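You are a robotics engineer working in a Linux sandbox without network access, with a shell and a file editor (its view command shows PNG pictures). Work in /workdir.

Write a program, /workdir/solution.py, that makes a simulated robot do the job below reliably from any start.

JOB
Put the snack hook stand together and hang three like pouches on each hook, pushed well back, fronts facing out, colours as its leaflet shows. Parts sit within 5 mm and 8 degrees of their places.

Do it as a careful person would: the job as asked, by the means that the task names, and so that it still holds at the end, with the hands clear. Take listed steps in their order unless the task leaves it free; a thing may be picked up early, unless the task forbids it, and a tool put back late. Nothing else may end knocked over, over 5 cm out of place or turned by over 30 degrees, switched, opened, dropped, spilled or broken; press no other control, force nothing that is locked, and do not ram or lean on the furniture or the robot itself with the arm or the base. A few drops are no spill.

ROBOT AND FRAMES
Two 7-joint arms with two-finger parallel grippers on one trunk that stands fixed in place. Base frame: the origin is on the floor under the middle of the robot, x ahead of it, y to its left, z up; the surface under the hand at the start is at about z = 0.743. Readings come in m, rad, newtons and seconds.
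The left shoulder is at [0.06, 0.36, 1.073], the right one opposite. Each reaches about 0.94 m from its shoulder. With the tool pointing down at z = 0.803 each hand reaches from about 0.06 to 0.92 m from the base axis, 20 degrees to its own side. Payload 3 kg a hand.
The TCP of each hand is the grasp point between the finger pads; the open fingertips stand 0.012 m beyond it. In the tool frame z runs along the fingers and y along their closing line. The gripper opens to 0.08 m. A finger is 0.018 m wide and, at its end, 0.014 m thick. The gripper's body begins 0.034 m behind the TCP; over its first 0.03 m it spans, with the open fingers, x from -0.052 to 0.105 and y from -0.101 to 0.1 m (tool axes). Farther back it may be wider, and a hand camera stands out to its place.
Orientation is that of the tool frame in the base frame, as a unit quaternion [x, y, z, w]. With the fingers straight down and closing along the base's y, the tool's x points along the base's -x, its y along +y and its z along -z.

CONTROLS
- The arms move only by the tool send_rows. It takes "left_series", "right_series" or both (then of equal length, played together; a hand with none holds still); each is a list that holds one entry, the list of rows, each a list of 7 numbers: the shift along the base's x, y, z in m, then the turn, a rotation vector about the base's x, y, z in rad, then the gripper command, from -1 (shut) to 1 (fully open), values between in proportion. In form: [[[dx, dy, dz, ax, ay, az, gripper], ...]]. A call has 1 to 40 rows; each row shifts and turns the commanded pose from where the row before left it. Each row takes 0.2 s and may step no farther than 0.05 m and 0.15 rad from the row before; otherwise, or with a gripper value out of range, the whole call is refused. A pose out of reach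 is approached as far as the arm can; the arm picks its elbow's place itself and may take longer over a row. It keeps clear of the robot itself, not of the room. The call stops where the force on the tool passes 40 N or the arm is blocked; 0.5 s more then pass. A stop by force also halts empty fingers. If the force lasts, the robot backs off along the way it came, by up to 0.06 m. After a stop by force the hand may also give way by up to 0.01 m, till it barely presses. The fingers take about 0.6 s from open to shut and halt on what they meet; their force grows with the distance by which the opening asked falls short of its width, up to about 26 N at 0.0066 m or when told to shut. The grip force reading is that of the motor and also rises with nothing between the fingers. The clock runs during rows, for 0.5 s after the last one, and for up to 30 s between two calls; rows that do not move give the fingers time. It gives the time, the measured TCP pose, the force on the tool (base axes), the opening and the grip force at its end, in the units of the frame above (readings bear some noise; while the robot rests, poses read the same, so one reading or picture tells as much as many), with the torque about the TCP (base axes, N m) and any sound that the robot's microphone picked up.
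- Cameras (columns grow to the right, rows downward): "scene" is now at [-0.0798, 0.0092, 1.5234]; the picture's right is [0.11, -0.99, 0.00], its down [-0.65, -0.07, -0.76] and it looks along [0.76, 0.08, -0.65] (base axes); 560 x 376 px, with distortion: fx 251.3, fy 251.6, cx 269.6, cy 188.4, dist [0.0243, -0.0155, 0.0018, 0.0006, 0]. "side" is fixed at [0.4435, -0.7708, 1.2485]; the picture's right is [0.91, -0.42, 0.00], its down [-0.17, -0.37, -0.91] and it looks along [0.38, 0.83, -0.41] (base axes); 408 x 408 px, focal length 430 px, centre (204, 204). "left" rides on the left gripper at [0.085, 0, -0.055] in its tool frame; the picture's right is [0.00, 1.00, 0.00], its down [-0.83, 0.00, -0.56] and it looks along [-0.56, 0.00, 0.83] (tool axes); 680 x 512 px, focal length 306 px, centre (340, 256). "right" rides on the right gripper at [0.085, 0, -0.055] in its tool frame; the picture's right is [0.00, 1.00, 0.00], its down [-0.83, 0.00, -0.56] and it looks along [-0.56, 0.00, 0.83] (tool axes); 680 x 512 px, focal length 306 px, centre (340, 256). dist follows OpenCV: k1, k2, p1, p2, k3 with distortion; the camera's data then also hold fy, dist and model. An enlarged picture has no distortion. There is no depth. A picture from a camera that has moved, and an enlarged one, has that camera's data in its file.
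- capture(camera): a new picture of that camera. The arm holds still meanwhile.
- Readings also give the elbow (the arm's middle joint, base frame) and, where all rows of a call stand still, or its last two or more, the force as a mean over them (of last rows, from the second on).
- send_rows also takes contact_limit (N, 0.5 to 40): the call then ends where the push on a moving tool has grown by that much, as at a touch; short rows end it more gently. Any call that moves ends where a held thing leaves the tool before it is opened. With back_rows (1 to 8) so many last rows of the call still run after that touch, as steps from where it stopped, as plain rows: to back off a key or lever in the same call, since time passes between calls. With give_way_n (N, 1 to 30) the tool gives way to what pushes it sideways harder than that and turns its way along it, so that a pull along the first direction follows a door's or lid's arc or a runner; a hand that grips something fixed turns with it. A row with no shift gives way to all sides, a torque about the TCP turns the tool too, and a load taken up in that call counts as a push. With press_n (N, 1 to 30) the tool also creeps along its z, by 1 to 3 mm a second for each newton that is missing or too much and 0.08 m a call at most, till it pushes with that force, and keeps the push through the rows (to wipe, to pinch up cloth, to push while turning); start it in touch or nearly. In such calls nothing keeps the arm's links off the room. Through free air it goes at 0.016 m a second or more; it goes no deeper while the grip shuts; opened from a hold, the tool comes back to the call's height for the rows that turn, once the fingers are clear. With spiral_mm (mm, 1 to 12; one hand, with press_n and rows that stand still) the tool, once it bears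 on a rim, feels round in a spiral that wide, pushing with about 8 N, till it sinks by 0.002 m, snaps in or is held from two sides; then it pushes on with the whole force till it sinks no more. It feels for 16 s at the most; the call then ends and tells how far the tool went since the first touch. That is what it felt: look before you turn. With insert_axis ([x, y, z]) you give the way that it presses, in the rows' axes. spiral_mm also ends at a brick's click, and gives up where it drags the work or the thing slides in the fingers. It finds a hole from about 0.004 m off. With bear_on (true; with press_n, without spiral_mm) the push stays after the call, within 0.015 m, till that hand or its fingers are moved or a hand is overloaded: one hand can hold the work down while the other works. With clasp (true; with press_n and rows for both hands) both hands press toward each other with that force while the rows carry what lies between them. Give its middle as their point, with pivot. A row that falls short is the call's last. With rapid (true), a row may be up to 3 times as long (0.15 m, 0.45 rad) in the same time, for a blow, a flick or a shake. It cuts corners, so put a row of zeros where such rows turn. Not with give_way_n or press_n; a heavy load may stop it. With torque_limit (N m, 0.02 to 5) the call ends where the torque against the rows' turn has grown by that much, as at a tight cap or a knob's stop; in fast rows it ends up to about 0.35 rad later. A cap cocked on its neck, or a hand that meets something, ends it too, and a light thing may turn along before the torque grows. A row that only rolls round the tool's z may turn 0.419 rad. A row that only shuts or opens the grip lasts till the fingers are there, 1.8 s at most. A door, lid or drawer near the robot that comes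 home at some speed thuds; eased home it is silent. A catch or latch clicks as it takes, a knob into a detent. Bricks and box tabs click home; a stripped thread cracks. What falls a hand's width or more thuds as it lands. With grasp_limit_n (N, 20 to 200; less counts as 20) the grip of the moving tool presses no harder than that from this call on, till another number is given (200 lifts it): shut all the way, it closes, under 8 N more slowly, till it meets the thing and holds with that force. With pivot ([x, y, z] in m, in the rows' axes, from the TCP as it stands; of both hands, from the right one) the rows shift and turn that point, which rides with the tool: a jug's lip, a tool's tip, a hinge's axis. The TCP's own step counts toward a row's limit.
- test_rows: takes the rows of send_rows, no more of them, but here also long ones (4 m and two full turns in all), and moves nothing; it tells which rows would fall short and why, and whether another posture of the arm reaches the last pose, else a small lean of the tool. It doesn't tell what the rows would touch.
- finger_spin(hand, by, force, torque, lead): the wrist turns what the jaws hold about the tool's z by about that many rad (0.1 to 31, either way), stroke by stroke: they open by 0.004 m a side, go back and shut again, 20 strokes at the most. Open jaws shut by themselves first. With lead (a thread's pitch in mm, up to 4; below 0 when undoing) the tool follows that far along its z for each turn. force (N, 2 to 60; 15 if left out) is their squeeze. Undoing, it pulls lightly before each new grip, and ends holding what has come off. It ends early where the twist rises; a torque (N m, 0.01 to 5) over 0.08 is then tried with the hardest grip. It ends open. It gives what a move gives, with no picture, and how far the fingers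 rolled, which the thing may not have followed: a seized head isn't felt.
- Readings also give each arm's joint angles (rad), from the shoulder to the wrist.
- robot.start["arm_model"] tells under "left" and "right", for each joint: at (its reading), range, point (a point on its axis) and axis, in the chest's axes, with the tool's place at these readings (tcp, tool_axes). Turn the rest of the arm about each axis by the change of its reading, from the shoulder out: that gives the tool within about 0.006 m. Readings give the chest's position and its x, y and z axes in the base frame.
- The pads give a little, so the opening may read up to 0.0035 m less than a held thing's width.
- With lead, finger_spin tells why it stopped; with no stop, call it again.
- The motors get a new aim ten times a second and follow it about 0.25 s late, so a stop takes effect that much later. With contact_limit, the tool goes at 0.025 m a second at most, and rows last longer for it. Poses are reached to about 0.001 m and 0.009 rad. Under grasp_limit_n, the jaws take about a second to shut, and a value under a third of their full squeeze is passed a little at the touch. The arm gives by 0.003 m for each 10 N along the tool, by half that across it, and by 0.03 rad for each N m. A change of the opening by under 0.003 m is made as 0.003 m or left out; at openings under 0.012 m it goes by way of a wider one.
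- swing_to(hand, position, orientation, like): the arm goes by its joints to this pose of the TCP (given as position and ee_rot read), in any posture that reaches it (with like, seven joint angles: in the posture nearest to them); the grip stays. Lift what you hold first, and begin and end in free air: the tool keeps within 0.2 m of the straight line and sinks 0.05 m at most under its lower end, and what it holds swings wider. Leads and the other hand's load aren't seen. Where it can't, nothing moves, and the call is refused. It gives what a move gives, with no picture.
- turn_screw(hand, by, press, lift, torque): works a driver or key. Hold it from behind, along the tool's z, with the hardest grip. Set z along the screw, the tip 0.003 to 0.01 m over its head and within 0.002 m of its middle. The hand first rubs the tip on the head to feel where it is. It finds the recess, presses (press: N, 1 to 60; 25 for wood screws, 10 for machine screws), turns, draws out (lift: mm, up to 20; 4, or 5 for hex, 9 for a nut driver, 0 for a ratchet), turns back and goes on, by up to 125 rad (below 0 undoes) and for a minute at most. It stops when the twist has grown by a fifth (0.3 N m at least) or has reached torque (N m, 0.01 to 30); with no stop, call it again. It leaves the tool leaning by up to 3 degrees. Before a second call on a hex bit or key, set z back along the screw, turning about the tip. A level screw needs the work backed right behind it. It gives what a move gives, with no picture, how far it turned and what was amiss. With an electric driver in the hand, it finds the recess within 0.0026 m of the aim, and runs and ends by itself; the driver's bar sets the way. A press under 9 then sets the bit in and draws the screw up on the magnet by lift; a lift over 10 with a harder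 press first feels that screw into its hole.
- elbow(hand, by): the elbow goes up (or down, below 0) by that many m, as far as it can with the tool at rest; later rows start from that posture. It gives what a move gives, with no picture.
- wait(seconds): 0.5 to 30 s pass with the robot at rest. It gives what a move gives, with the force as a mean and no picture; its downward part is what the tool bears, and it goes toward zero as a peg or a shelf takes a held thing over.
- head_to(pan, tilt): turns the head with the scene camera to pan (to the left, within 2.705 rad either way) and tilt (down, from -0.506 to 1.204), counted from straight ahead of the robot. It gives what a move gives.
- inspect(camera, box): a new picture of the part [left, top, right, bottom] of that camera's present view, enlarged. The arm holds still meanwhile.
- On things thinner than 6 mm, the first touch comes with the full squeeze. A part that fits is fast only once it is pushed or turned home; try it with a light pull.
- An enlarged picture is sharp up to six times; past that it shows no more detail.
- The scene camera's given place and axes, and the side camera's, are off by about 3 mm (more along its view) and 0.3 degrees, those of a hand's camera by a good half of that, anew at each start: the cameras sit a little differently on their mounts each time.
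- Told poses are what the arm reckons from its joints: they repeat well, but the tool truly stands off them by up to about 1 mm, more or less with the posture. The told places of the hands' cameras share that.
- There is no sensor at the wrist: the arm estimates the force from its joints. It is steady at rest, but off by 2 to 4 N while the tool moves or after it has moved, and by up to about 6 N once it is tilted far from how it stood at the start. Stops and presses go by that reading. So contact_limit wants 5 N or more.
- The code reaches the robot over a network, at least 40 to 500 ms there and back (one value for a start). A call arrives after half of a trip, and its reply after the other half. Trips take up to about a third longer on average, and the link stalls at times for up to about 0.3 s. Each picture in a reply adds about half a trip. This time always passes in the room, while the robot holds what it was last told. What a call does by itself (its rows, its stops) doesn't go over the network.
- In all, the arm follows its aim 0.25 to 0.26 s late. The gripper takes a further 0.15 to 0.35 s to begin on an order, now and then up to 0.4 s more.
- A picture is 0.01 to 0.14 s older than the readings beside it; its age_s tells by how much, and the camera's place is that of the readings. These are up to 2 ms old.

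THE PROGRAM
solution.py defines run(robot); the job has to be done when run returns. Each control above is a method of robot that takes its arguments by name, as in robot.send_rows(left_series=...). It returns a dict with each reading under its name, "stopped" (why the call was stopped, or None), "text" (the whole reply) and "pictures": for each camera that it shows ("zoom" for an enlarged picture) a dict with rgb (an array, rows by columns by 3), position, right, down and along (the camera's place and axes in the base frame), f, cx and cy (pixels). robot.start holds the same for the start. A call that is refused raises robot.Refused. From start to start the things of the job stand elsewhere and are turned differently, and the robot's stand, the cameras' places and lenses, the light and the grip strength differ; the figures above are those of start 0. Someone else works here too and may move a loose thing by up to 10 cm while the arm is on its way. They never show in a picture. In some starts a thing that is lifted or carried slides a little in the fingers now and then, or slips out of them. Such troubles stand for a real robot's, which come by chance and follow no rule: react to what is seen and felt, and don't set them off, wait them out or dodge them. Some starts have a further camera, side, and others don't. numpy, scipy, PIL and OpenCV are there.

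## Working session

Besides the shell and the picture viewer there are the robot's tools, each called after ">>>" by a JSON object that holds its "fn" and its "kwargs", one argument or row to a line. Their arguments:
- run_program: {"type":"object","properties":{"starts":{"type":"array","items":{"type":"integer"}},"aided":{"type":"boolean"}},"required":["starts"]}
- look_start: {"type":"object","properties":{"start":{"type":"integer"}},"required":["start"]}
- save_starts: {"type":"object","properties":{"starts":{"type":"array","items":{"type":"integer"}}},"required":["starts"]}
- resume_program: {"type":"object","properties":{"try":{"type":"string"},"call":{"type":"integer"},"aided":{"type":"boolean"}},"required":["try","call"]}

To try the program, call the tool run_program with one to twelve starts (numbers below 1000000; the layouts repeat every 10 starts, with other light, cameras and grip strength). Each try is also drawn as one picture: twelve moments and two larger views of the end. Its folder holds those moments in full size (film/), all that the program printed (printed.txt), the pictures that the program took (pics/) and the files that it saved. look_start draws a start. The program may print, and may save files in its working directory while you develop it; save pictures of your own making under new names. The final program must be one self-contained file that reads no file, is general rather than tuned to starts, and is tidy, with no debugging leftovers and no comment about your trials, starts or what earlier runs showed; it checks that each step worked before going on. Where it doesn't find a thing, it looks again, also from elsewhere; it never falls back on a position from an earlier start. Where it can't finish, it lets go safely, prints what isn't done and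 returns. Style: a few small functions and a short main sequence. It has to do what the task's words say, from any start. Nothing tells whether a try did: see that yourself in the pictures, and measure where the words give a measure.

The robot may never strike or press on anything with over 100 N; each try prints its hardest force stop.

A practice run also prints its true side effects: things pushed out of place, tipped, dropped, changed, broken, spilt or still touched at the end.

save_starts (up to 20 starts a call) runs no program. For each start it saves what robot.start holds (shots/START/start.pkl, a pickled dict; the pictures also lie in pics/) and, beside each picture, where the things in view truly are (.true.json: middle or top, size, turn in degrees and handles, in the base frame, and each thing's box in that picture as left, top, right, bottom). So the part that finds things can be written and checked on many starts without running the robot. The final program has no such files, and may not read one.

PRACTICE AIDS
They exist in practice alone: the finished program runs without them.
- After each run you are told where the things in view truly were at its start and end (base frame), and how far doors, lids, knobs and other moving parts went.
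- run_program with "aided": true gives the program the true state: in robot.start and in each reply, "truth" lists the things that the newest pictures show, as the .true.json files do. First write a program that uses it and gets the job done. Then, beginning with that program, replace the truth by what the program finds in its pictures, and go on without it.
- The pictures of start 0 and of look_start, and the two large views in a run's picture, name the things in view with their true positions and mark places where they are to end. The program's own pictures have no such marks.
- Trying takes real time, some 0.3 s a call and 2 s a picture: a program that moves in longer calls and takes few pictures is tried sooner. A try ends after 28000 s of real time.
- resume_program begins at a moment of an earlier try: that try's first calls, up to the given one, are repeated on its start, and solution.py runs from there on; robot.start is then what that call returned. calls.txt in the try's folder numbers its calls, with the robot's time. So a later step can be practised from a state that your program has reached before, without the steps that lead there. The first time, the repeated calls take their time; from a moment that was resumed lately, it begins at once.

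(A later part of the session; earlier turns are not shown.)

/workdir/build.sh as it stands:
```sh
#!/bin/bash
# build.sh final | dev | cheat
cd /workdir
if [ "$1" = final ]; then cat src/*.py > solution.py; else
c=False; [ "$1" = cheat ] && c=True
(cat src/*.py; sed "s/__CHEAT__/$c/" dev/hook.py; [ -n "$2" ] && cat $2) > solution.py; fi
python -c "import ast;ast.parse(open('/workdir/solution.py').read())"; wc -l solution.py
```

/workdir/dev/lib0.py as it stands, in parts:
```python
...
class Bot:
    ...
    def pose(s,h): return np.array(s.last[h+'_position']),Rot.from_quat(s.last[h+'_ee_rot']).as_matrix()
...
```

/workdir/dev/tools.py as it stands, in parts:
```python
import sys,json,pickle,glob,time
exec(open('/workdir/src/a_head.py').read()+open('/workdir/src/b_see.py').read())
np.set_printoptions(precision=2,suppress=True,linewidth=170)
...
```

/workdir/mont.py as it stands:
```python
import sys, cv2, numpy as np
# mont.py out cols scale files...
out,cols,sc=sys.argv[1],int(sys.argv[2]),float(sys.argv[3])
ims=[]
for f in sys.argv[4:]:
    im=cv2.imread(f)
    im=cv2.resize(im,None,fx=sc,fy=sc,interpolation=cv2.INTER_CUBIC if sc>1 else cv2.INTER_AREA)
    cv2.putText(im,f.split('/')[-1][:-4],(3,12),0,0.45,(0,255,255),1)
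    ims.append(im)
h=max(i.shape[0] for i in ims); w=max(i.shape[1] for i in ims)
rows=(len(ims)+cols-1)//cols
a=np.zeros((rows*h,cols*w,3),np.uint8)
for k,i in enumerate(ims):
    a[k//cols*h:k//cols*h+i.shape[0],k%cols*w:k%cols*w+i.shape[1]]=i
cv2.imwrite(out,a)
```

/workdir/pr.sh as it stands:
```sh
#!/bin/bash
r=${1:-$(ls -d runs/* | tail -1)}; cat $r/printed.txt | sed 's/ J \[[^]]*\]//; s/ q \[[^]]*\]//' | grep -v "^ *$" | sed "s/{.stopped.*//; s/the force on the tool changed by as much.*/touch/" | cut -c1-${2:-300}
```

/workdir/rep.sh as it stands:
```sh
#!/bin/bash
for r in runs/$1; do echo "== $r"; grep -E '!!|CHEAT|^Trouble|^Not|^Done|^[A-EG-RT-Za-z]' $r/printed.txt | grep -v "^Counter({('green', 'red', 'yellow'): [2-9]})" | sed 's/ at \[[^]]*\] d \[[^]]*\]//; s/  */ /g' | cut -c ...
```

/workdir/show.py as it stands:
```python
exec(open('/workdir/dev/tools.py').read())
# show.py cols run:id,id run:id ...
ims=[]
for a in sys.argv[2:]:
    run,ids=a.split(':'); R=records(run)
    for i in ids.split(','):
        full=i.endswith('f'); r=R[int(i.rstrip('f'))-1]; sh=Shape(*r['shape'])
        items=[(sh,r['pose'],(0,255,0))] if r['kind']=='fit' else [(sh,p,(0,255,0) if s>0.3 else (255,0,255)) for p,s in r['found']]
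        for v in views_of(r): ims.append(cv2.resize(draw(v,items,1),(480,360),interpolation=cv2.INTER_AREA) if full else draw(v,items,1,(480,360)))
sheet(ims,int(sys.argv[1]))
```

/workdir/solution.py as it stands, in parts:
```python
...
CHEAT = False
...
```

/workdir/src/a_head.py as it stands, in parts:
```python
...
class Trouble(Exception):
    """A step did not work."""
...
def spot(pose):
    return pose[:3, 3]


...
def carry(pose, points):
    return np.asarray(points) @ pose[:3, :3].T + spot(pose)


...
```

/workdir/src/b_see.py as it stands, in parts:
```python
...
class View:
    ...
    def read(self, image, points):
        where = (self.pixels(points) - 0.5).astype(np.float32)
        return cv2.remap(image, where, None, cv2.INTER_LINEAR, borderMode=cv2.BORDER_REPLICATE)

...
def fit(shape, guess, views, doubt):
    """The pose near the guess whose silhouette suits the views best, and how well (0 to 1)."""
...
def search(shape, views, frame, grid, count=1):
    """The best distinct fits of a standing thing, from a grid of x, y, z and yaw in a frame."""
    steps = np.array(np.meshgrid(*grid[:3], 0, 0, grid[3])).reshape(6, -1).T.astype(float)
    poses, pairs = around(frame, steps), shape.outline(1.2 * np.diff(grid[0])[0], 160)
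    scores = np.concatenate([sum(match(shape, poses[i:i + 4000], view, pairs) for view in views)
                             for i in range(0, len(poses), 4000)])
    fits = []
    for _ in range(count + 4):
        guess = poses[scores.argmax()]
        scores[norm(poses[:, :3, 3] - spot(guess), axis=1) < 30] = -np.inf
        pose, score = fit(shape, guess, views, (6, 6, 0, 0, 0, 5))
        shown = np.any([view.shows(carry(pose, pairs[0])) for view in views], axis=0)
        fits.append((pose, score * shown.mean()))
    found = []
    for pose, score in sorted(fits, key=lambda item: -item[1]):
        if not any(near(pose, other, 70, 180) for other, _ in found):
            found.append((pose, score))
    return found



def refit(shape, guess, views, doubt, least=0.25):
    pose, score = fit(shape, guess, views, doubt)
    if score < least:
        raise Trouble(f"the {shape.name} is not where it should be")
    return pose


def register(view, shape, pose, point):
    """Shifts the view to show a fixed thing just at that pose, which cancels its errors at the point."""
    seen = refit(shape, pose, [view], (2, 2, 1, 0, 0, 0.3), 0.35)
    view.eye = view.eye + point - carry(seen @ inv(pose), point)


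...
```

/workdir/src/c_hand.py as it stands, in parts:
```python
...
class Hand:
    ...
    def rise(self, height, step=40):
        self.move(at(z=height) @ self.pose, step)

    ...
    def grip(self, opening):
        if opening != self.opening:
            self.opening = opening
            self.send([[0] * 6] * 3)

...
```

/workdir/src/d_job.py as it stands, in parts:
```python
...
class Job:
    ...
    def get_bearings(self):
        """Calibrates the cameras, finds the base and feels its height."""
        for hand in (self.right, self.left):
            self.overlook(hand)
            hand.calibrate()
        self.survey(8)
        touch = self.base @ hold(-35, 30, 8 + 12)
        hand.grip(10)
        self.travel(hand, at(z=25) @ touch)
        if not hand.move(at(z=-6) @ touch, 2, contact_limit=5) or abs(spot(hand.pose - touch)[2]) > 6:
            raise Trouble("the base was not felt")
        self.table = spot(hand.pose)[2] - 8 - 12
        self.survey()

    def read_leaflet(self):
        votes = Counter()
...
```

```bash
cd /workdir; ./rep.sh '018*' 260
```

```text
== runs/018_start27
FIT 24 upright 0.86 err[1.7 3.6 0.6 0.5 0. 0. ] tilt 0 !!OFF
FIT 28 upright 0.82 err[ -0.3 -0.2 -12.5 1. 1.3 -0. ] tilt 0 !!OFF
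FIT 29 upright 0.60 err[ 1.4 0.8 4.4 -0.8 -0.1 -0.1] tilt 0 !!OFF
Trouble with the cross bar: the pair of uprights is not where it should be
Trouble with the cross bar: the pair of uprights is not where it should be
Not done: the cross bar, hook 1, hook 2, hook 3, pouch 1 on hook 1, pouch 1 on hook 2, pouch 1 on hook 3, pouch 2 on hook 1, pouch 2 on hook 2, pouch 2 on hook 3, pouch 3 on hook 1, pouch 3 on hook 2, pouch 3 on hook 3, the last look
== runs/018_start29
FIT 4 base 0.93 err[-3.4 -0.3 2.2 0.1 0. 0. ] tilt 0 !!OFF
 #23 43s L draw_base_near/trim/move n4 p[826.2 131.6 780.3] F[-1.2 -1.8 0.8] w10.0 STOP !!stopped in row 4 (left hand): the force on the tool passed its limit at 40 N (the readings are from after the stop); the commanded pose is now the measured one !!{'stops 
Trouble with drawing the base within reach: stopped in row 4 (left hand): the force on the tool passed its limit at 40 N (the readings are from after the stop); the commanded pose is now the measured one
Trouble with drawing the base within reach: the left hand fell short
Not done: drawing the base within reach, the right upright, fetching the cross bar, the left upright, the cross bar, hook 1, hook 2, hook 3, pouch 1 on hook 1, pouch 1 on hook 2, pouch 1 on hook 3, pouch 2 on hook 1, pouch 2 on hook 2, pouch 2 on hook 3, pouch
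== runs/018_start31
Trouble with the cross bar: the pair of uprights is not where it should be
Trouble with the cross bar: the pair of uprights is not where it should be
Not done: the cross bar, hook 1, hook 2, hook 3, pouch 1 on hook 1, pouch 1 on hook 2, pouch 1 on hook 3, pouch 2 on hook 1, pouch 2 on hook 2, pouch 2 on hook 3, pouch 3 on hook 1, pouch 3 on hook 2, pouch 3 on hook 3, the last look
== runs/018_start33
FIT 4 base 0.90 err[-2.5 3.1 4.1 -0.1 0. 0. ] tilt 0 !!OFF
Trouble with the cross bar: the pair of uprights is not where it should be
Trouble with the cross bar: the pair of uprights is not where it should be
Not done: the cross bar, hook 1, hook 2, hook 3, pouch 1 on hook 1, pouch 1 on hook 2, pouch 1 on hook 3, pouch 2 on hook 1, pouch 2 on hook 2, pouch 2 on hook 3, pouch 3 on hook 1, pouch 3 on hook 2, pouch 3 on hook 3, the last look
== runs/018_start34
FIT 21 upright 0.66 err[ 0.1 -0.4 5.3 0.4 -0.4 0.1] tilt 0 !!OFF
FIT 31 upright 0.68 err[-0.3 0.3 4.1 0.2 -0.3 0.1] tilt 0 !!OFF
Trouble with the cross bar: the pair of uprights is not where it should be
Trouble with the cross bar: the pair of uprights is not where it should be
Not done: the cross bar, hook 1, hook 2, hook 3, pouch 1 on hook 1, pouch 1 on hook 2, pouch 1 on hook 3, pouch 2 on hook 1, pouch 2 on hook 2, pouch 2 on hook 3, pouch 3 on hook 1, pouch 3 on hook 2, pouch 3 on hook 3, the last look
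== runs/018_start35
FIT 4 base 0.92 err[-1.7 2.1 3.1 -0.1 0. 0. ] tilt 0 !!OFF
Trouble with the cross bar: the pair of uprights is not where it should be
Trouble with the cross bar: the pair of uprights is not where it should be
Not done: the cross bar, hook 1, hook 2, hook 3, pouch 1 on hook 1, pouch 1 on hook 2, pouch 1 on hook 3, pouch 2 on hook 1, pouch 2 on hook 2, pouch 2 on hook 3, pouch 3 on hook 1, pouch 3 on hook 2, pouch 3 on hook 3, the last look
```

```bash
cd /workdir && grep -h "pair of" runs/018*/printed.txt | grep FIT | cut -c1-160; grep -h "pair of" runs/016*/printed.txt runs/015*/printed.txt| grep FIT | cut -c1-160;  ./pr.sh runs/018_start29 200 | head -50
```

```text
FIT 31 pair of uprights 0.16 at [667.7  50.5 744.8  12.9   0.    0. ] d [ 0.2  0.7 -0.8  0.1  0.   0. ] 
FIT 35 pair of uprights 0.19 at [668.1  49.6 744.3  12.8   0.    0. ] d [ 0.8  0.3 -1.3  0.   0.   0. ] 
FIT 39 pair of uprights 0.20 at [672.2  33.9 744.6   6.    0.    0. ] d [ 0.3  1.8 -1.9  0.1  0.   0. ] 
FIT 43 pair of uprights 0.19 at [672.9  33.3 744.4   5.9   0.    0. ] d [ 1.3  1.2 -2.1  0.1  0.   0. ] 
FIT 38 pair of uprights 0.18 at [617.4 120.5 747.4   6.7   0.    0. ] d [ 1.5  0.9 -0.9  0.1  0.   0. ] 
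FIT 42 pair of uprights 0.23 at [617.6 120.5 747.    6.6   0.    0. ] d [ 1.8  0.6 -1.3  0.1  0.   0. ] 
FIT 33 pair of uprights 0.21 at [611.8 122.6 748.6   6.4   0.    0. ] d [ 0.7  0.4 -0.8  0.2  0.   0. ] 
FIT 37 pair of uprights 0.18 at [612.1 123.  748.5   6.3   0.    0. ] d [ 1.   0.6 -0.9  0.1  0.   0. ] 
FIT 31 pair of uprights 0.25 at [609.9 125.5 739.8   6.9   0.    0. ] d [ 0.8  0.4 -1.1  0.   0.   0. ] 
FIT 35 pair of uprights 0.23 at [609.9 126.5 739.8   6.9   0.    0. ] d [ 1.1  1.3 -1.1  0.1  0.   0. ] 
FIT 42 pair of uprights 0.79 at [669.5  23.  741.6   6.6   0.    0. ] d [ 0.3  0.1 -3.   0.2  0.   0. ] 
FIT 31 pair of uprights 0.74 at [676.7  30.6 742.1   6.6   0.    0. ] d [-0.3 -0.4 -0.9  0.6  0.   0. ] 
FIT 26 pair of uprights 0.81 at [666.8  15.5 729.9   5.2   0.    0. ] d [ 0.5 -0.1 -1.6  0.3  0.   0. ] 
  #1 1s R travel/travel/move n1 p[ 329.3 -682.2 1027.9] F[ 1.5  0.4 -0.3] w80.0    
  #2 5s R travel/travel/move n13 p[ 573.7 -229.2 1102.4] F[ 0.9 -0.1 -0.6] w80.0    
FIT 1 pads 0.80 at [ 576.9 -225.9 1099.4  180.    -0.1 -179.9] d [-3.2  3.3  3.  -0.   0.   0. ] 
  #4 6s L travel/travel/move n1 p[ 612.6  214.1 1028.5] F[-1.  -0.6 -2.7] w80.0    
  #5 8s L travel/travel/move n4 p[ 574.9  328.5 1101. ] F[-0.3 -0.7 -1.3] w80.0    
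FIT 2 pads 0.80 at [ 574.5  326.2 1099.3  180.     0.   180. ] d [ 0.4 -2.3  1.7  0.   0.   0. ] 
SEARCH 3 base 5.1s 1 [(0.52, 16), (0.31, 85)]
FIT 4 base 0.93 at [777.6   2.2 732.2  -7.9   0.    0. ] d [  6.7  -2.4 -10.8  -0.5   0.    0. ] err[-3.4 -0.3  2.2  0.1  0.   0. ] tilt 0 !!OFF
  #9 15s L _run_code/get_bearings/grip n3 p[ 573.9  329.5 1100.9] F[ 0.3 -1.  -1.6] w10.4    
  #10 18s L travel/travel/move n9 p[ 747.    37.2 1029. ] F[-1.9 -1.6  0.7] w10.4    
  #11 20s L travel/travel/move n7 p[747.3  36.2 777. ] F[-0.2 -1.4 -0.5] w10.4    
  #12 24s L _run_code/get_bearings/move n16 p[746.8  36.1 750.8] F[-1.3 -1.9  0. ] w10.4 STOP touch   
  #13 26s L travel/travel/move n7 p[ 747.1   36.7 1016. ] F[-1.3 -2.5  0.5] w10.4    
  #14 29s L travel/travel/move n9 p[ 574.9  328.7 1088.6] F[-1.5 -1.5 -1.9] w10.4    
  #15 30s R travel/travel/move n1 p[ 574.2 -230.6 1089. ] F[0.3 1.1 1.5] w80.0    
SEARCH 5 base 3.7s 1 [(0.92, 2), (0.43, 74)]
FIT 6 base 0.92 at [778.5   1.7 730.8  -7.9   0.    0. ] d [-0.1 -0.   0.   0.   0.   0. ] err[-2.4 -0.6  0.8  0.1  0.   0. ] tilt 0
  #18 35s R travel/travel/move n4 p[ 709.  -148.8 1079.3] F[ 0.9  0.  -2.2] w80.0    
  #20 39s L travel/travel/move n12 p[ 816.   135.  1015.7] F[-0.5  1.   0.2] w10.4    
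  #21 41s L travel/travel/move n5 p[822.9 132.2 834.4] F[-1.4 -1.4 -1.4] w10.4    
FIT 7 base 0.89 at [780.8   1.6 730.8  -8.    0.    0. ] d [ 2.3  0.2  0.  -0.2  0.   0. ] err[-0.1 -0.4  0.8 -0.   0.   0. ] tilt 0
  #23 43s L draw_base_near/trim/move n4 p[826.2 131.6 780.3] F[-1.2 -1.8  0.8] w10.0 STOP !!stopped in row 4 (left hand): the force on the tool passed its limit at 40 N (the readings are from after th
Trouble with drawing the base within reach: stopped in row 4 (left hand): the force on the tool passed its limit at 40 N (the readings are from after the stop); the commanded pose is now the measured 
  #24 46s L travel/travel/move n6 p[ 818.3  134.6 1015.5] F[ 0.2 -2.7 -0.6] w10.4    
  #25 49s L travel/travel/move n12 p[ 573.4  330.3 1089.7] F[-0.1 -1.  -1.2] w10.4    
  #26 50s R travel/travel/move n4 p[ 574.1 -230.3 1088.9] F[ 0.7  1.2 -0.8] w80.0    
SEARCH 8 base 3.2s 1 [(0.9, 2), (0.35, 115)]
FIT 9 base 0.90 at [778.7   1.8 730.8  -7.9   0.    0. ] d [-0. -0.  0. -0.  0.  0.] err[-2.2 -0.5  0.8  0.1  0.   0. ] tilt 0
  #29 57s L travel/travel/move n13 p[ 816.2  132.9 1014.9] F[-1.5 -1.3 -1.8] w10.4    
  #30 59s L travel/travel/move n5 p[824.9 131.8 835.6] F[-0.9 -2.3 -0.6] w10.4    
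FIT 10 base 0.75 at [781.1   3.  730.8  -8.    0.    0. ] d [ 2.1  1.5  0.  -0.1  0.   0. ] err[-0.1  1.   0.8  0.   0.   0. ] tilt 0
  #32 61s L draw_base_near/trim/move n4 p[826.9 133.2 780.1] F[-3.3 -0.4  7.7] w9.6    
  #33 62s L draw_base_near/trim/move n1 p[827.1 133.2 780.1] F[-5.6  0.7 11.9] w9.2    
  #34 63s L draw_base_near/trim/move n1 p[827.7 133.4 780.1] F[-9.6  1.9 17. ] w8.4    
Trouble with drawing the base within reach: the left hand fell short
  #35 65s L travel/travel/move n6 p[ 817.5  134.5 1005.3] F[-0.2 -1.5  0.1] w10.4    
  #36 68s L travel/travel/move n12 p[ 574.   331.7 1090.1] F[-1.2 -1.5  0.5] w10.4    
SEARCH 11 base 3.0s 1 [(0.93, 2), (0.36, 115)]
FIT 12 base 0.92 at [778.2   2.1 730.8  -7.9   0.    0. ] d [ 0.1 -0.3  0.   0.   0.   0. ] err[-2.8 -0.3  0.8  0.1  0.   0. ] tilt 0
Not done: drawing the base within reach, the right upright, fetching the cross bar, the left upright, the cross bar, hook 1, hook 2, hook 3, pouch 1 on hook 1, pouch 1 on hook 2, pouch 1 on hook 3, po
```

```bash
cd /workdir && python show.py 2 018_start27:31f 018_start31:39f && grep -n "def seat" -A28 old/src_014/d_job.py | head -60
```

```text
104:    def seat(self, shape, grasp, place, gap, focus, radius, doubt, find_place):
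105-        hand = self.left
106-        for attempt in range(3):
107-            views = self.both(carry(place, focus), radius)
108-            held = sure(fit(shape, hand.pose @ inv(grasp), views, doubt), 0.2, shape.name)
109-            for view in views:
110-                view.screens.append((shape, held))
111-            grasp, place = inv(held) @ hand.pose, find_place(views)
112-            hand.trim(at(z=gap - 5) @ place @ grasp)
113-            hand.move(at(z=-5) @ place @ grasp, 3, contact_limit=7)
114-            if spot(hand.pose @ inv(grasp))[2] < spot(place)[2] + 3:
115-                hand.grip(hand.width + 14)
116-                hand.rise(50, 15)
117-                return place
118-            hand.move(at(z=gap) @ place @ grasp, 10)
119-        raise Trouble("would not seat")
120-
121-    def mount_upright(self, y):
122-        hand, place = self.left, self.base @ at(50, y, 8)
123-        self.overlook(hand)
124-        found = [pose for pose, score in self.find(UPRIGHT, [hand.look()], 12, 2, y=(spot(self.base)[1] + 160, 750)) if score > 0.4]
125-        upright = min(found, key=lambda pose: spot(pose)[1])
126-        hand.grip(50)
127-        self.travel(self.right, lookout(carry(place, (0, 0, 40)), 55, 330, 16))
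128-        self.travel(hand, at(z=50) @ upright @ UPRIGHT_HOLD)
129-        upright = sure(fit(UPRIGHT, upright, [hand.look()], (3, 3, 0, 0, 0, 10)), 0.3, "upright")
130-        self.pinch(hand, upright @ UPRIGHT_HOLD, 16)
131-        grasp = inv(upright) @ hand.pose
132-        hand.rise(45, 10)
```

View /workdir/v/a.png

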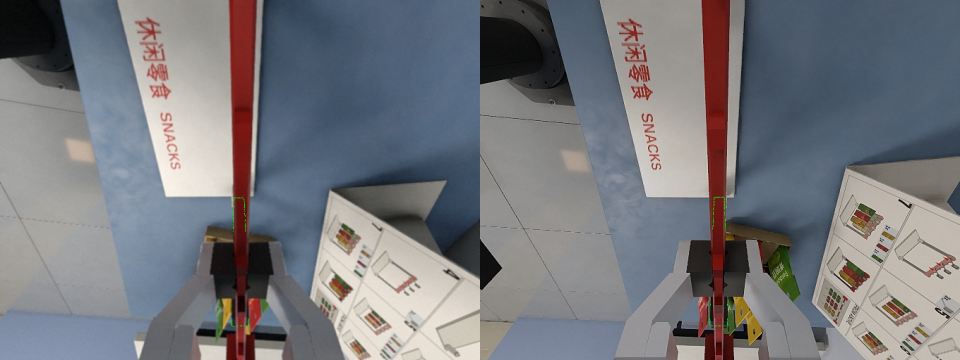

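```bash
cd /workdir && python - <<'E'
p='src/b_see.py'; s=open(p).read()
s=s.replace('''    seen = refit(shape, pose, [view], (2, 2, 1, 0, 0, 0.3), 0.35)
    view.eye = view.eye + point - carry(seen @ inv(pose), point)
''','''    seen, score = fit(shape, pose, [view], (2, 2, 1, 0, 0, 0.3))
    if score > 0.35:
        view.eye = view.eye + point - carry(seen @ inv(pose), point)
    return score > 0.35
''').replace("    return found\n\n\n\n","    return found\n\n\n")
open(p,'w').write(s)
p='src/d_job.py'; s=open(p).read()
s=s.replace('''            for view in views:
                register(view, support, frame, spot(held))
''','''            if not any([register(view, support, frame, spot(held)) for view in views]):
                raise Trouble(f"the {support.name} is not where it was")
''')
s=s.replace('''        self.table = spot(hand.pose)[2] - 8 - 12
''','''        self.table = spot(hand.pose)[2] - 8 - 12
        hand.rise(40)
        hand.grip(80)
''')
open(p,'w').write(s)
E
./build.sh dev
```

```text
796 solution.py
```

>>> {"fn": "run_program", "kwargs": {
  "starts": [27,29,33,34,35,31],
  "aided": true
}}

```text
start 27: the program ran to its end; ended at 338 s after 233 calls; force stops 2, the hardest at 62 N; side effects: none; picture: runs/019_start27/film.png
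truly, at the start (base frame, m): hook stand base middle [0.713, 0.061, 0.764], turned -73.0 degrees; square upright middle [0.71, 0.561, 0.857], turned -83.0 degrees; square upright middle [0.718, 0.502, 0.857], turned -83.0 degrees; cross bar middle [0.926, 0.33, 0.761], turned -92.0 degrees; display hook middle [0.669, 0.372, 0.778], turned -94.0 degrees; pea snack pouch middle [0.716, -0.286, 0.806], turned -91.0 degrees; pea snack pouch middle [0.769, -0.36, 0.806], turned -91.0 degrees; pea snack pouch middle [0.828, -0.216, 0.806], turned -91.0 degrees; display hook middle [0.665, 0.323, 0.778], turned -94.0 degrees; haw sweet pouch middle [0.714, -0.359, 0.806], turned -91.0 degrees; haw sweet pouch middle [0.773, -0.215, 0.806], turned -91.0 degrees; haw sweet pouch middle [0.826, -0.289, 0.806], turned -91.0 degrees; display hook middle [0.662, 0.273, 0.778], turned -94.0 degrees; peanut snack pouch middle [0.718, -0.213, 0.806], turned -91.0 degrees; peanut snack pouch middle [0.771, -0.288, 0.806], turned -91.0 degrees; peanut snack pouch middle [0.824, -0.362, 0.806], turned -91.0 degrees
truly, at the end (base frame, m): hook stand base middle [0.669, 0.05, 0.764], turned -78.0 degrees; square upright middle [0.689, 0.192, 0.853], turned -77.0 degrees; square upright middle [0.747, -0.071, 0.853], turned -78.0 degrees; cross bar middle [0.717, 0.06, 0.945], turned -78.0 degrees; display hook middle [0.651, 0.128, 0.943], turned -78.0 degrees; pea snack pouch middle [0.716, -0.286, 0.806], turned -91.0 degrees; pea snack pouch middle [0.769, -0.36, 0.806], turned -91.0 degrees; pea snack pouch middle [0.828, -0.216, 0.806], turned -91.0 degrees; display hook middle [0.669, 0.05, 0.943], turned -78.0 degrees; haw sweet pouch middle [0.714, -0.359, 0.806],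 turned -91.0 degrees; haw sweet pouch middle [0.773, -0.215, 0.806], turned -91.0 degrees; haw sweet pouch middle [0.826, -0.289, 0.806], turned -91.0 degrees; display hook middle [0.663, 0.273, 0.778], turned -94.0 degrees; peanut snack pouch middle [0.718, -0.213, 0.806], turned -91.0 degrees; peanut snack pouch middle [0.771, -0.288, 0.806], turned -91.0 degrees; peanut snack pouch middle [0.824, -0.362, 0.806], turned -91.0 degrees

start 29: the program ran to its end; ended at 685 s after 453 calls; force stops 0; side effects: none; picture: runs/019_start29/film.png
truly, at the start (base frame, m): hook stand base middle [0.781, 0.002, 0.749], turned -98.0 degrees; square upright middle [0.688, 0.448, 0.842], turned -99.0 degrees; square upright middle [0.679, 0.388, 0.842], turned -99.0 degrees; cross bar middle [0.909, 0.331, 0.746], turned -99.0 degrees; display hook middle [0.756, 0.319, 0.764], turned -87.0 degrees; pea snack pouch middle [0.768, -0.332, 0.791], turned -113.0 degrees; pea snack pouch middle [0.788, -0.421, 0.791], turned -114.0 degrees; pea snack pouch middle [0.898, -0.309, 0.791], turned -113.0 degrees; display hook middle [0.758, 0.269, 0.764], turned -87.0 degrees; haw sweet pouch middle [0.738, -0.398, 0.791], turned -113.0 degrees; haw sweet pouch middle [0.847, -0.287, 0.791], turned -113.0 degrees; haw sweet pouch middle [0.868, -0.376, 0.791], turned -113.0 degrees; display hook middle [0.76, 0.219, 0.764], turned -87.0 degrees; peanut snack pouch middle [0.797, -0.265, 0.791], turned -113.0 degrees; peanut snack pouch middle [0.818, -0.354, 0.791], turned -113.0 degrees; peanut snack pouch middle [0.839, -0.443, 0.791], turned -114.0 degrees
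truly, at the end (base frame, m): hook stand base middle [0.652, 0.002, 0.749], turned -84.0 degrees; square upright middle [0.687, 0.142, 0.838], turned -84.0 degrees; square upright middle [0.716, -0.126, 0.838], turned -84.0 degrees; cross bar middle [0.701, 0.007, 0.931], turned -84.0 degrees; display hook middle [0.643, 0.081, 0.926], turned -84.0 degrees; pea snack pouch middle [0.667, 0.085, 0.873], turned -83.0 degrees; pea snack pouch middle [0.56, -0.171, 0.763], turned -120.0 degrees; pea snack pouch middle [0.898, -0.309, 0.791], turned -113.0 degrees; display hook middle [0.651, 0.002, 0.926], turned -84.0 degrees; haw sweet pouch middle [0.674, 0.004, 0.873], turned -84.0 degrees; haw sweet pouch middle [0.847, -0.287, 0.791], turned -113.0 degrees; haw sweet pouch middle [0.868, -0.376, 0.791], turned -113.0 degrees; display hook middle [0.66, -0.078, 0.926], turned -84.0 degrees; peanut snack pouch middle [0.683, -0.075, 0.873], turned -85.0 degrees; peanut snack pouch middle [0.818, -0.354, 0.791], turned -114.0 degrees; peanut snack pouch middle [0.839, -0.443, 0.791], turned -114.0 degrees

start 33: the program ran to its end; ended at 527 s after 299 calls; force stops 2, the hardest at 61 N; side effects: none; picture: runs/019_start33/film.png
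truly, at the start (base frame, m): hook stand base middle [0.815, 0.141, 0.767], turned -82.0 degrees; square upright middle [0.657, 0.585, 0.86], turned -111.0 degrees; square upright middle [0.636, 0.53, 0.86], turned -111.0 degrees; cross bar middle [0.947, 0.402, 0.764], turned -101.0 degrees; display hook middle [0.579, 0.415, 0.781], turned -72.0 degrees; pea snack pouch middle [0.694, -0.189, 0.809], turned -73.0 degrees; pea snack pouch middle [0.768, -0.243, 0.809], turned -73.0 degrees; pea snack pouch middle [0.779, -0.087, 0.809], turned -73.0 degrees; display hook middle [0.594, 0.368, 0.781], turned -72.0 degrees; haw sweet pouch middle [0.715, -0.259, 0.809], turned -73.0 degrees; haw sweet pouch middle [0.726, -0.103, 0.809], turned -73.0 degrees; haw sweet pouch middle [0.8, -0.157, 0.809], turned -73.0 degrees; display hook middle [0.61, 0.32, 0.781], turned -72.0 degrees; peanut snack pouch middle [0.673, -0.119, 0.809], turned -73.0 degrees; peanut snack pouch middle [0.747, -0.173, 0.809], turned -73.0 degrees; peanut snack pouch middle [0.82, -0.227, 0.809], turned -73.0 degrees
truly, at the end (base frame, m): hook stand base middle [0.618, 0.12, 0.767], turned -83.0 degrees; square upright middle [0.652, 0.26, 0.856], turned -83.0 degrees; square upright middle [0.683, -0.009, 0.856], turned -83.0 degrees; cross bar middle [0.668, 0.126, 0.948], turned -83.0 degrees; display hook middle [0.609, 0.2, 0.946], turned -83.0 degrees; pea snack pouch middle [0.694, -0.189, 0.809], turned -73.0 degrees; pea snack pouch middle [0.768, -0.243, 0.809], turned -73.0 degrees; pea snack pouch middle [0.779, -0.087, 0.809], turned -73.0 degrees; display hook middle [0.618, 0.119, 0.946], turned -83.0 degrees; haw sweet pouch middle [0.715, -0.259, 0.809], turned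 -73.0 degrees; haw sweet pouch middle [0.726, -0.103, 0.809], turned -73.0 degrees; haw sweet pouch middle [0.8, -0.157, 0.809], turned -73.0 degrees; display hook middle [0.61, 0.321, 0.781], turned -72.0 degrees; peanut snack pouch middle [0.673, -0.119, 0.809], turned -73.0 degrees; peanut snack pouch middle [0.747, -0.173, 0.809], turned -73.0 degrees; peanut snack pouch middle [0.82, -0.227, 0.809], turned -73.0 degrees

start 34: the program ran to its end; ended at 829 s after 620 calls; force stops 0; side effects: none; picture: runs/019_start34/film.png
truly, at the start (base frame, m): hook stand base middle [0.808, 0.138, 0.768], turned -90.0 degrees; square upright middle [0.734, 0.606, 0.861], turned -108.0 degrees; square upright middle [0.716, 0.549, 0.861], turned -108.0 degrees; cross bar middle [0.846, 0.477, 0.765], turned -81.0 degrees; display hook middle [0.671, 0.454, 0.782], turned -82.0 degrees; pea snack pouch middle [0.657, -0.177, 0.81], turned -88.0 degrees; pea snack pouch middle [0.715, -0.248, 0.81], turned -88.0 degrees; pea snack pouch middle [0.765, -0.101, 0.81], turned -88.0 degrees; display hook middle [0.678, 0.405, 0.782], turned -82.0 degrees; haw sweet pouch middle [0.66, -0.25, 0.81], turned -88.0 degrees; haw sweet pouch middle [0.71, -0.103, 0.81], turned -88.0 degrees; haw sweet pouch middle [0.767, -0.174, 0.81], turned -88.0 degrees; display hook middle [0.685, 0.355, 0.782], turned -82.0 degrees; peanut snack pouch middle [0.655, -0.104, 0.81], turned -88.0 degrees; peanut snack pouch middle [0.712, -0.176, 0.81], turned -88.0 degrees; peanut snack pouch middle [0.77, -0.247, 0.81], turned -88.0 degrees
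truly, at the end (base frame, m): hook stand base middle [0.612, 0.122, 0.768], turned -84.0 degrees; square upright middle [0.645, 0.262, 0.857], turned -84.0 degrees; square upright middle [0.674, -0.007, 0.857], turned -84.0 degrees; cross bar middle [0.656, 0.127, 0.949], turned -84.0 degrees; display hook middle [0.598, 0.201, 0.943], turned -84.0 degrees; pea snack pouch middle [0.623, 0.204, 0.891], turned -84.0 degrees; pea snack pouch middle [0.6, 0.202, 0.888], turned -84.0 degrees; pea snack pouch middle [0.577, 0.199, 0.885], turned -84.0 degrees; display hook middle [0.607, 0.121, 0.943], turned -84.0 degrees; haw sweet pouch middle [0.632, 0.125, 0.891], turned -84.0 degrees; haw sweet pouch middle [0.607, 0.122, 0.888], turned -84.0 degrees; haw sweet pouch middle [0.584, 0.119, 0.885], turned -84.0 degrees; display hook middle [0.616, 0.042, 0.943], turned -84.0 degrees; peanut snack pouch middle [0.593, 0.039, 0.885], turned -84.0 degrees; peanut snack pouch middle [0.64, 0.045, 0.891], turned -86.0 degrees; peanut snack pouch middle [0.616, 0.042, 0.888], turned -84.0 degrees

start 35: the program ran to its end; ended at 976 s after 580 calls; force stops 1, the hardest at 40 N; side effects: none; picture: runs/019_start35/film.png
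truly, at the start (base frame, m): hook stand base middle [0.751, 0.128, 0.759], turned -84.0 degrees; square upright middle [0.538, 0.449, 0.852], turned -72.0 degrees; square upright middle [0.556, 0.392, 0.852], turned -72.0 degrees; cross bar middle [0.876, 0.328, 0.756], turned -70.0 degrees; display hook middle [0.697, 0.419, 0.774], turned -70.0 degrees; pea snack pouch middle [0.69, -0.236, 0.801], turned -84.0 degrees; pea snack pouch middle [0.752, -0.303, 0.801], turned -84.0 degrees; pea snack pouch middle [0.793, -0.153, 0.801], turned -84.0 degrees; display hook middle [0.714, 0.372, 0.774], turned -70.0 degrees; haw sweet pouch middle [0.697, -0.308, 0.801], turned -84.0 degrees; haw sweet pouch middle [0.738, -0.158, 0.801], turned -84.0 degrees; haw sweet pouch middle [0.8, -0.226, 0.801], turned -84.0 degrees; display hook middle [0.73, 0.325, 0.774], turned -70.0 degrees; peanut snack pouch middle [0.684, -0.163, 0.801], turned -84.0 degrees; peanut snack pouch middle [0.745, -0.231, 0.801], turned -84.0 degrees; peanut snack pouch middle [0.806, -0.298, 0.801], turned -84.0 degrees
truly, at the end (base frame, m): hook stand base middle [0.621, 0.115, 0.759], turned -83.0 degrees; square upright middle [0.652, 0.254, 0.849], turned -83.0 degrees; square upright middle [0.683, -0.014, 0.849], turned -83.0 degrees; cross bar middle [0.664, 0.12, 0.941], turned -83.0 degrees; display hook middle [0.606, 0.194, 0.935], turned -83.0 degrees; pea snack pouch middle [0.629, 0.198, 0.883], turned -83.0 degrees; pea snack pouch middle [0.607, 0.194, 0.88], turned -83.0 degrees; pea snack pouch middle [0.582, 0.192, 0.877], turned -84.0 degrees; display hook middle [0.615, 0.114, 0.935], turned -83.0 degrees; haw sweet pouch middle [0.639, 0.117, 0.883], turned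 -83.0 degrees; haw sweet pouch middle [0.617, 0.114, 0.88], turned -83.0 degrees; haw sweet pouch middle [0.593, 0.111, 0.877], turned -83.0 degrees; display hook middle [0.624, 0.035, 0.935], turned -83.0 degrees; peanut snack pouch middle [0.647, 0.039, 0.883], turned -84.0 degrees; peanut snack pouch middle [0.624, 0.037, 0.88], turned -83.0 degrees; peanut snack pouch middle [0.602, 0.033, 0.877], turned -84.0 degrees

start 31: the program ran to its end; ended at 398 s after 274 calls; force stops 2, the hardest at 53 N; side effects: none; picture: runs/019_start31/film.png
truly, at the start (base frame, m): hook stand base middle [0.783, 0.034, 0.765], turned -93.0 degrees; square upright middle [0.74, 0.528, 0.858], turned -64.0 degrees; square upright middle [0.767, 0.474, 0.858], turned -64.0 degrees; cross bar middle [0.923, 0.383, 0.762], turned -68.0 degrees; display hook middle [0.765, 0.353, 0.779], turned -121.0 degrees; pea snack pouch middle [0.746, -0.285, 0.807], turned -101.0 degrees; pea snack pouch middle [0.785, -0.367, 0.807], turned -101.0 degrees; pea snack pouch middle [0.868, -0.235, 0.807], turned -101.0 degrees; display hook middle [0.739, 0.31, 0.779], turned -121.0 degrees; haw sweet pouch middle [0.731, -0.356, 0.807], turned -101.0 degrees; haw sweet pouch middle [0.814, -0.224, 0.807], turned -101.0 degrees; haw sweet pouch middle [0.853, -0.307, 0.807], turned -101.0 degrees; display hook middle [0.713, 0.267, 0.779], turned -121.0 degrees; peanut snack pouch middle [0.76, -0.213, 0.807], turned -101.0 degrees; peanut snack pouch middle [0.799, -0.296, 0.807], turned -101.0 degrees; peanut snack pouch middle [0.839, -0.378, 0.807], turned -101.0 degrees
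truly, at the end (base frame, m): hook stand base middle [0.671, 0.031, 0.765], turned -84.0 degrees; square upright middle [0.707, 0.171, 0.854], turned -84.0 degrees; square upright middle [0.735, -0.097, 0.854], turned -84.0 degrees; cross bar middle [0.72, 0.036, 0.946], turned -84.0 degrees; display hook middle [0.662, 0.111, 0.944], turned -84.0 degrees; pea snack pouch middle [0.746, -0.285, 0.807], turned -101.0 degrees; pea snack pouch middle [0.785, -0.367, 0.807], turned -101.0 degrees; pea snack pouch middle [0.868, -0.235, 0.807], turned -101.0 degrees; display hook middle [0.671, 0.031, 0.944], turned -84.0 degrees; haw sweet pouch middle [0.731, -0.356, 0.807], turned -101.0 degrees; haw sweet pouch middle [0.814, -0.224, 0.807], turned -101.0 degrees; haw sweet pouch middle [0.853, -0.307, 0.807], turned -101.0 degrees; display hook middle [0.715, 0.266, 0.779], turned -122.0 degrees; peanut snack pouch middle [0.76, -0.213, 0.807], turned -101.0 degrees; peanut snack pouch middle [0.799, -0.296, 0.807], turned -101.0 degrees; peanut snack pouch middle [0.839, -0.378, 0.807], turned -101.0 degrees
```

```bash
cd /workdir; ./rep.sh '019*' 200
```

```text
== runs/019_start27
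FIT 26 upright 0.87 err[ 2. 3.8 0.7 -0.5 0. 0. ] tilt 0 !!OFF
FIT 30 upright 0.79 err[ -0.6 0. -12.5 -0.1 0.9 -0.1] tilt 0 !!OFF
FIT 31 upright 0.58 err[ 0.6 0.9 5.6 0.1 0.2 -0.1] tilt 0 !!OFF
FIT 45 hook 0.17 err[-6.5 51.3 1. -1.3 -0. -0. ] tilt 2 !!OFF
FIT 53 hook 0.18 err[ -5.8 102.3 1. -0.9 -0. -0. ] tilt 2 !!OFF
FIT 54 hook 0.09 err[-1.3 51.8 1. -0.5 -0. -0. ] tilt 2 !!OFF
 #216 307s L descend/trim/move n7 p[683.7 228.4 901. ] F[1.6 0.9 3.4] w30.4 STOP !!stopped in row 3 (left hand): the force on the tool passed its limit at 47 N (the readings are from after the stop); 
Trouble with hook 3: stopped in row 3 (left hand): the force on the tool passed its limit at 47 N (the readings are from after the stop); the commanded pose is now the measured one
FIT 60 hook 0.17 err[ -6. 100.3 1. -0.4 0. -0. ] tilt 2 !!OFF
FIT 61 hook 0.09 err[-0.9 51.4 1. -0.6 -0. -0. ] tilt 2 !!OFF
 #228 330s L descend/trim/move n7 p[684.9 228.5 900.6] F[-0.6 1.1 4.4] w30.4 STOP !!stopped in row 3 (left hand): the force on the tool passed its limit at 62 N (the readings are from after the stop);
Trouble with hook 3: stopped in row 3 (left hand): the force on the tool passed its limit at 62 N (the readings are from after the stop); the commanded pose is now the measured one
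Not done: hook 3, pouch 1 on hook 1, pouch 1 on hook 2, pouch 1 on hook 3, pouch 2 on hook 1, pouch 2 on hook 2, pouch 2 on hook 3, pouch 3 on hook 1, pouch 3 on hook 2, pouch 3 on hook 3, the last lo
== runs/019_start29
FIT 4 base 0.94 err[-3.5 0.5 2.5 0.1 0. 0. ] tilt 0 !!OFF
 #137 205s L _run_code/fetch_bar/move n8 p[910.5 330.6 781.6] F[-0.7 -2.3 -0.5] w52.0 !!REACH !!{'left hand out of reach, approached as far as the arm can': 'row 1 (row 1: the arm is stretched; short 
 #139 208s L fetch_bar/take/grip n3 p[910.7 330.3 783.6] F[-1.2 -1.8 -2.3] w0.0 !!TEXT t: 208.3 left_position: [0.9107, 0.3303, 0.7836] left_ee_rot: [0.987, -0.083, 0.138, 0.015] left_force: [-1.2, -1
Trouble with fetching the cross bar: the grasp missed
FIT 35 upright 0.93 err[-4. 0.9 0.6 0.2 0. 0. ] tilt 0 !!OFF
FIT 38 upright 0.82 err[ -2.4 0.3 -11.6 0.1 0.7 -0.4] tilt 1 !!OFF
FIT 39 upright 0.65 err[-0.2 0.2 5.7 -0.2 -0.1 -0.1] tilt 0 !!OFF
FIT 53 hook 0.13 err[-0.4 49.5 -0.1 0.1 0. 0. ] tilt 2 !!OFF
FIT 61 hook 0.12 err[ -4.5 100.9 -0. 0.3 0. 0. ] tilt 2 !!OFF
FIT 62 hook 0.12 err[-3.1 51.7 -0. 0.5 -0. 0. ] tilt 2 !!OFF
 #434 652s R _run_code/hang_pouch/move n12 p[550.3 -39.7 948.1] F[ 1.7 -1.7 -1. ] w0.0 STOP !!stopped in row 9 (right hand): the held thing left the tool; the commanded pose is now the measured one !!
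Trouble with pouch 2 on hook 1: it slipped out of the fingers
FIT 92 green pouch 0.31 err[ -3.7 -10.8 28.5 39.3 0. 0. ] tilt 88 !!OFF
Trouble with pouch 2 on hook 1: the green pouch is not where it should be
Not done: pouch 2 on hook 1, pouch 2 on hook 2, pouch 2 on hook 3, pouch 3 on hook 1, pouch 3 on hook 2, pouch 3 on hook 3, the last look
== runs/019_start31
FIT 47 hook 0.18 err[-6.4 50.3 0.6 -0.5 -0. -0. ] tilt 2 !!OFF
FIT 55 hook 0.18 err[ -7.8 100. 0.6 0.7 -0. 0. ] tilt 2 !!OFF
FIT 56 hook 0.10 err[-2.7 51.9 0.6 -0.3 0. 0. ] tilt 2 !!OFF
 #257 367s L descend/trim/move n7 p[717.6 216.2 896. ] F[-0.2 -0.8 -0.9] w30.3 STOP !!stopped in row 3 (left hand): the force on the tool passed its limit at 53 N (the readings are from after the stop
Trouble with hook 3: stopped in row 3 (left hand): the force on the tool passed its limit at 53 N (the readings are from after the stop); the commanded pose is now the measured one
FIT 62 hook 0.25 err[ -7.6 107.3 0.6 0.1 0. 0. ] tilt 2 !!OFF
FIT 63 hook 0.10 err[-1.7 51.8 0.6 0.3 -0. 0. ] tilt 2 !!OFF
 #269 390s L descend/trim/move n7 p[719.6 219.7 895.5] F[-1.2 -0.8 -1.2] w30.3 STOP !!stopped in row 3 (left hand): the force on the tool passed its limit at 53 N (the readings are from after the stop
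Trouble with hook 3: stopped in row 3 (left hand): the force on the tool passed its limit at 53 N (the readings are from after the stop); the commanded pose is now the measured one
Not done: hook 3, pouch 1 on hook 1, pouch 1 on hook 2, pouch 1 on hook 3, pouch 2 on hook 1, pouch 2 on hook 2, pouch 2 on hook 3, pouch 3 on hook 1, pouch 3 on hook 2, pouch 3 on hook 3, the last lo
== runs/019_start33
FIT 4 base 0.90 err[-2.5 2.9 4.1 -0.2 0. 0. ] tilt 0 !!OFF
FIT 24 base 0.79 err[-3.9 1. 0.5 -0.1 0. 0. ] tilt 0 !!OFF
FIT 27 base 0.78 err[-3.9 1. 0.5 -0.1 0. 0. ] tilt 0 !!OFF
FIT 53 hook 0.20 err[-6. 51.6 0.7 -0. 0. -0. ] tilt 2 !!OFF
FIT 64 hook 0.19 err[ -4.7 100. 0.7 0.1 -0. 0. ] tilt 2 !!OFF
FIT 65 hook 0.12 err[-4.7 50.4 0.7 -0. 0. 0. ] tilt 2 !!OFF
 #284 494s L descend/trim/move n7 p[647.3 285.8 906.6] F[0.5 0.7 2.2] w30.5 STOP !!stopped in row 3 (left hand): the force on the tool passed its limit at 61 N (the readings are from after the stop); 
Trouble with hook 3: stopped in row 3 (left hand): the force on the tool passed its limit at 61 N (the readings are from after the stop); the commanded pose is now the measured one
FIT 71 hook 0.19 err[-5. 98.8 0.7 0.5 0. -0. ] tilt 2 !!OFF
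FIT 72 hook 0.12 err[-4.8 50.2 0.7 0. 0. -0. ] tilt 2 !!OFF
 #294 518s L travel/travel/move n4 p[640.4 278.5 908.4] F[ 0.3 -0.2 2.6] w30.5 STOP !!stopped in row 4 (left hand): the force on the tool passed its limit at 41 N (the readings are from after the stop
Trouble with hook 3: stopped in row 4 (left hand): the force on the tool passed its limit at 41 N (the readings are from after the stop); the commanded pose is now the measured one
Not done: hook 3, pouch 1 on hook 1, pouch 1 on hook 2, pouch 1 on hook 3, pouch 2 on hook 1, pouch 2 on hook 2, pouch 2 on hook 3, pouch 3 on hook 1, pouch 3 on hook 2, pouch 3 on hook 3, the last lo
== runs/019_start34
 #133 184s L fetch_bar/rise/move n7 p[848.4 477.4 851.4] F[-0.3 -0.5 -0.3] w0.0 STOP !!stopped in row 7 (left hand): the held thing left the tool; the commanded pose is now the measured one !!TEXT t: 
Trouble with fetching the cross bar: it slipped out of the fingers
FIT 54 hook 0.18 err[-7.2 50.3 0.7 -0.2 -0. -0. ] tilt 2 !!OFF
FIT 62 hook 0.19 err[ -7.1 100.7 0.7 -0.5 -0. -0. ] tilt 2 !!OFF
FIT 63 hook 0.14 err[-6.5 49.9 0.7 -0.4 -0. -0. ] tilt 2 !!OFF
 #303 422s L travel/travel/move n12 p[ 376.4 264.1 1051.8] F[-0.1 0.1 -0.7] w25.4 !!REACH !!{'left hand out of reach, approached as far as the arm can': 'row 12 (row 12: joint 4 at its end (1 is at th
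 #304 423s L travel/travel/move n1 p[ 373.2 265.1 1051.8] F[-1.3 -0.9 -0.7] w25.4 !!REACH !!{'left hand out of reach, approached as far as the arm can': 'row 1 (row 1: joint 4 at its end (1 is at the 
 #405 556s L travel/travel/move n4 p[ 361.9 214.9 1054.4] F[-0.6 -2. -3.2] w25.4 !!REACH !!{'left hand out of reach, approached as far as the arm can': 'row 3 (row 3: joint 2, 4 at its end (1 is at th
 #406 557s L travel/travel/move n2 p[ 362.6 218.5 1054.6] F[ 0.2 -3.1 -1.8] w25.4 !!REACH !!{'left hand out of reach, approached as far as the arm can': 'row 1 (row 1: joint 2, 4 at its end (1 is at t
 #513 694s L travel/travel/move n4 p[ 361.9 215.3 1054.1] F[ 0.3 -1.8 -3.1] w25.4 !!REACH !!{'left hand out of reach, approached as far as the arm can': 'row 3 (row 3: joint 2, 4 at its end (1 is at t
 #514 694s L travel/travel/move n2 p[ 362.6 219.1 1054.7] F[-0.8 -0.9 -3. ] w25.4 !!REACH !!{'left hand out of reach, approached as far as the arm can': 'row 1 (row 1: joint 2, 4 at its end (1 is at t
FIT 123 yellow pouch 0.42 err[-0.6 0.2 -0.8 4. -0.7 -0. ] tilt 2 !!OFF
Done.
== runs/019_start35
 #11 22s L _run_code/get_bearings/move n17 p[711.3 156.6 760.8] F[-1.1 1. 2.1] w9.9 STOP !!stopped in row 17 (left hand): the force on the tool passed its limit at 40 N (the readings are from after th
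FIT 51 hook 0.08 err[-1.2 51. 0.1 -0.2 0. 0. ] tilt 2 !!OFF
FIT 59 hook 0.07 err[ -1.4 100.7 0.1 0. 0. -0. ] tilt 2 !!OFF
FIT 60 hook 0.13 err[-6.6 50.8 0.1 -0.4 -0. -0. ] tilt 2 !!OFF
 #269 459s L travel/travel/move n12 p[ 381.4 256. 1042.6] F[1. 1. 0.4] w25.2 !!REACH !!{'left hand out of reach, approached as far as the arm can': 'row 12 (row 12: joint 4 at its end (1 is at the sho
 #270 460s L travel/travel/move n1 p[ 379.8 257.3 1042.8] F[0.7 1. 1.3] w25.2 !!REACH !!{'left hand out of reach, approached as far as the arm can': 'row 1 (row 1: joint 4 at its end (1 is at the shou
 #271 463s R hang_pouch/pick_pouch/grip n3 p[ 508.5 -84.5 1077. ] F[1.3 0.5 2.1] w20.3 !!{'stops so far': '1, the hardest at 40 N'}
 #369 627s L travel/travel/move n4 p[ 367.7 216.4 1046. ] F[-1.7 0.7 1.3] w25.2 !!REACH !!{'left hand out of reach, approached as far as the arm can': 'row 3 (row 3: joint 2, 4 at its end (1 is at the
 #370 628s L travel/travel/move n2 p[ 368.6 219.7 1045.9] F[-1.8 1.2 0.8] w25.2 !!REACH !!{'left hand out of reach, approached as far as the arm can': 'row 1 (row 1: joint 2, 4 at its end (1 is at the
 #371 630s R hang_pouch/pick_pouch/grip n3 p[654. 34.9 971.2] F[0.5 1. 0.8] w19.4 !!{'stops so far': '1, the hardest at 40 N'}
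 #475 800s L travel/travel/move n5 p[ 368.2 217.9 1046.1] F[ 0. 0.4 -1.5] w25.2 !!REACH !!{'left hand out of reach, approached as far as the arm can': 'row 4 (row 4: joint 2, 4 at its end (1 is at the
 #476 801s L travel/travel/move n2 p[ 369. 220.4 1045.8] F[-0.5 0.5 -1.1] w25.2 !!REACH !!{'left hand out of reach, approached as far as the arm can': 'row 1 (row 1: joint 2, 4 at its end (1 is at the
 #477 803s R hang_pouch/pick_pouch/grip n3 p[625.2 31.8 966. ] F[1.9 0.9 1.1] w19.4 !!{'stops so far': '1, the hardest at 40 N'}
FIT 120 yellow pouch 0.42 err[-0.8 -0.3 -2.1 4.4 -1. -0. ] tilt 2 !!OFF
Done.
```

```bash
cd /workdir && cat > rep.sh <<'E'
#!/bin/bash
for r in runs/$1; do echo "== $r $(grep -c REACH $r/printed.txt) reach"; grep -E '!!|CHEAT|^Trouble|^Not|^Done|^[A-EG-RT-Za-z]' $r/printed.txt | grep -vE "REACH|^FIT [0-9]+ (hook|upright) 0\.[012]|^FIT [0-9]+ base 0\.[789]|\] w[0-9.]+ +!!\{'stops so" | sed 's/ at \[[^]]*\] d \[[^]]*\]//; s/  */ /g; s/(the readings are.*//; s/the commanded pose.*//; s/the force on the tool passed its limit//; s/^\(Not done: [^,]*\).*/\1/' | cut -c1-${2:-160}; done
E
ls runs/019_start27/film | head -20; ls runs/019_start29/pics | tail -8; python mont.py v/a.png 2 0.8 $(ls runs/019_start27/film/*.png | tail -2) $(ls runs/019_start29/film/*.png | tail -2)
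```

```text
00_0s.png
01_21s.png
02_45s.png
03_62s.png
04_86s.png
05_110s.png
06_140s.png
07_165s.png
08_205s.png
09_242s.png
10_304s.png
11_338s.png
494_right.json
494_right.png
497_right.json
497_right.png
501_left.json
501_left.png
502_right.json
502_right.png
```

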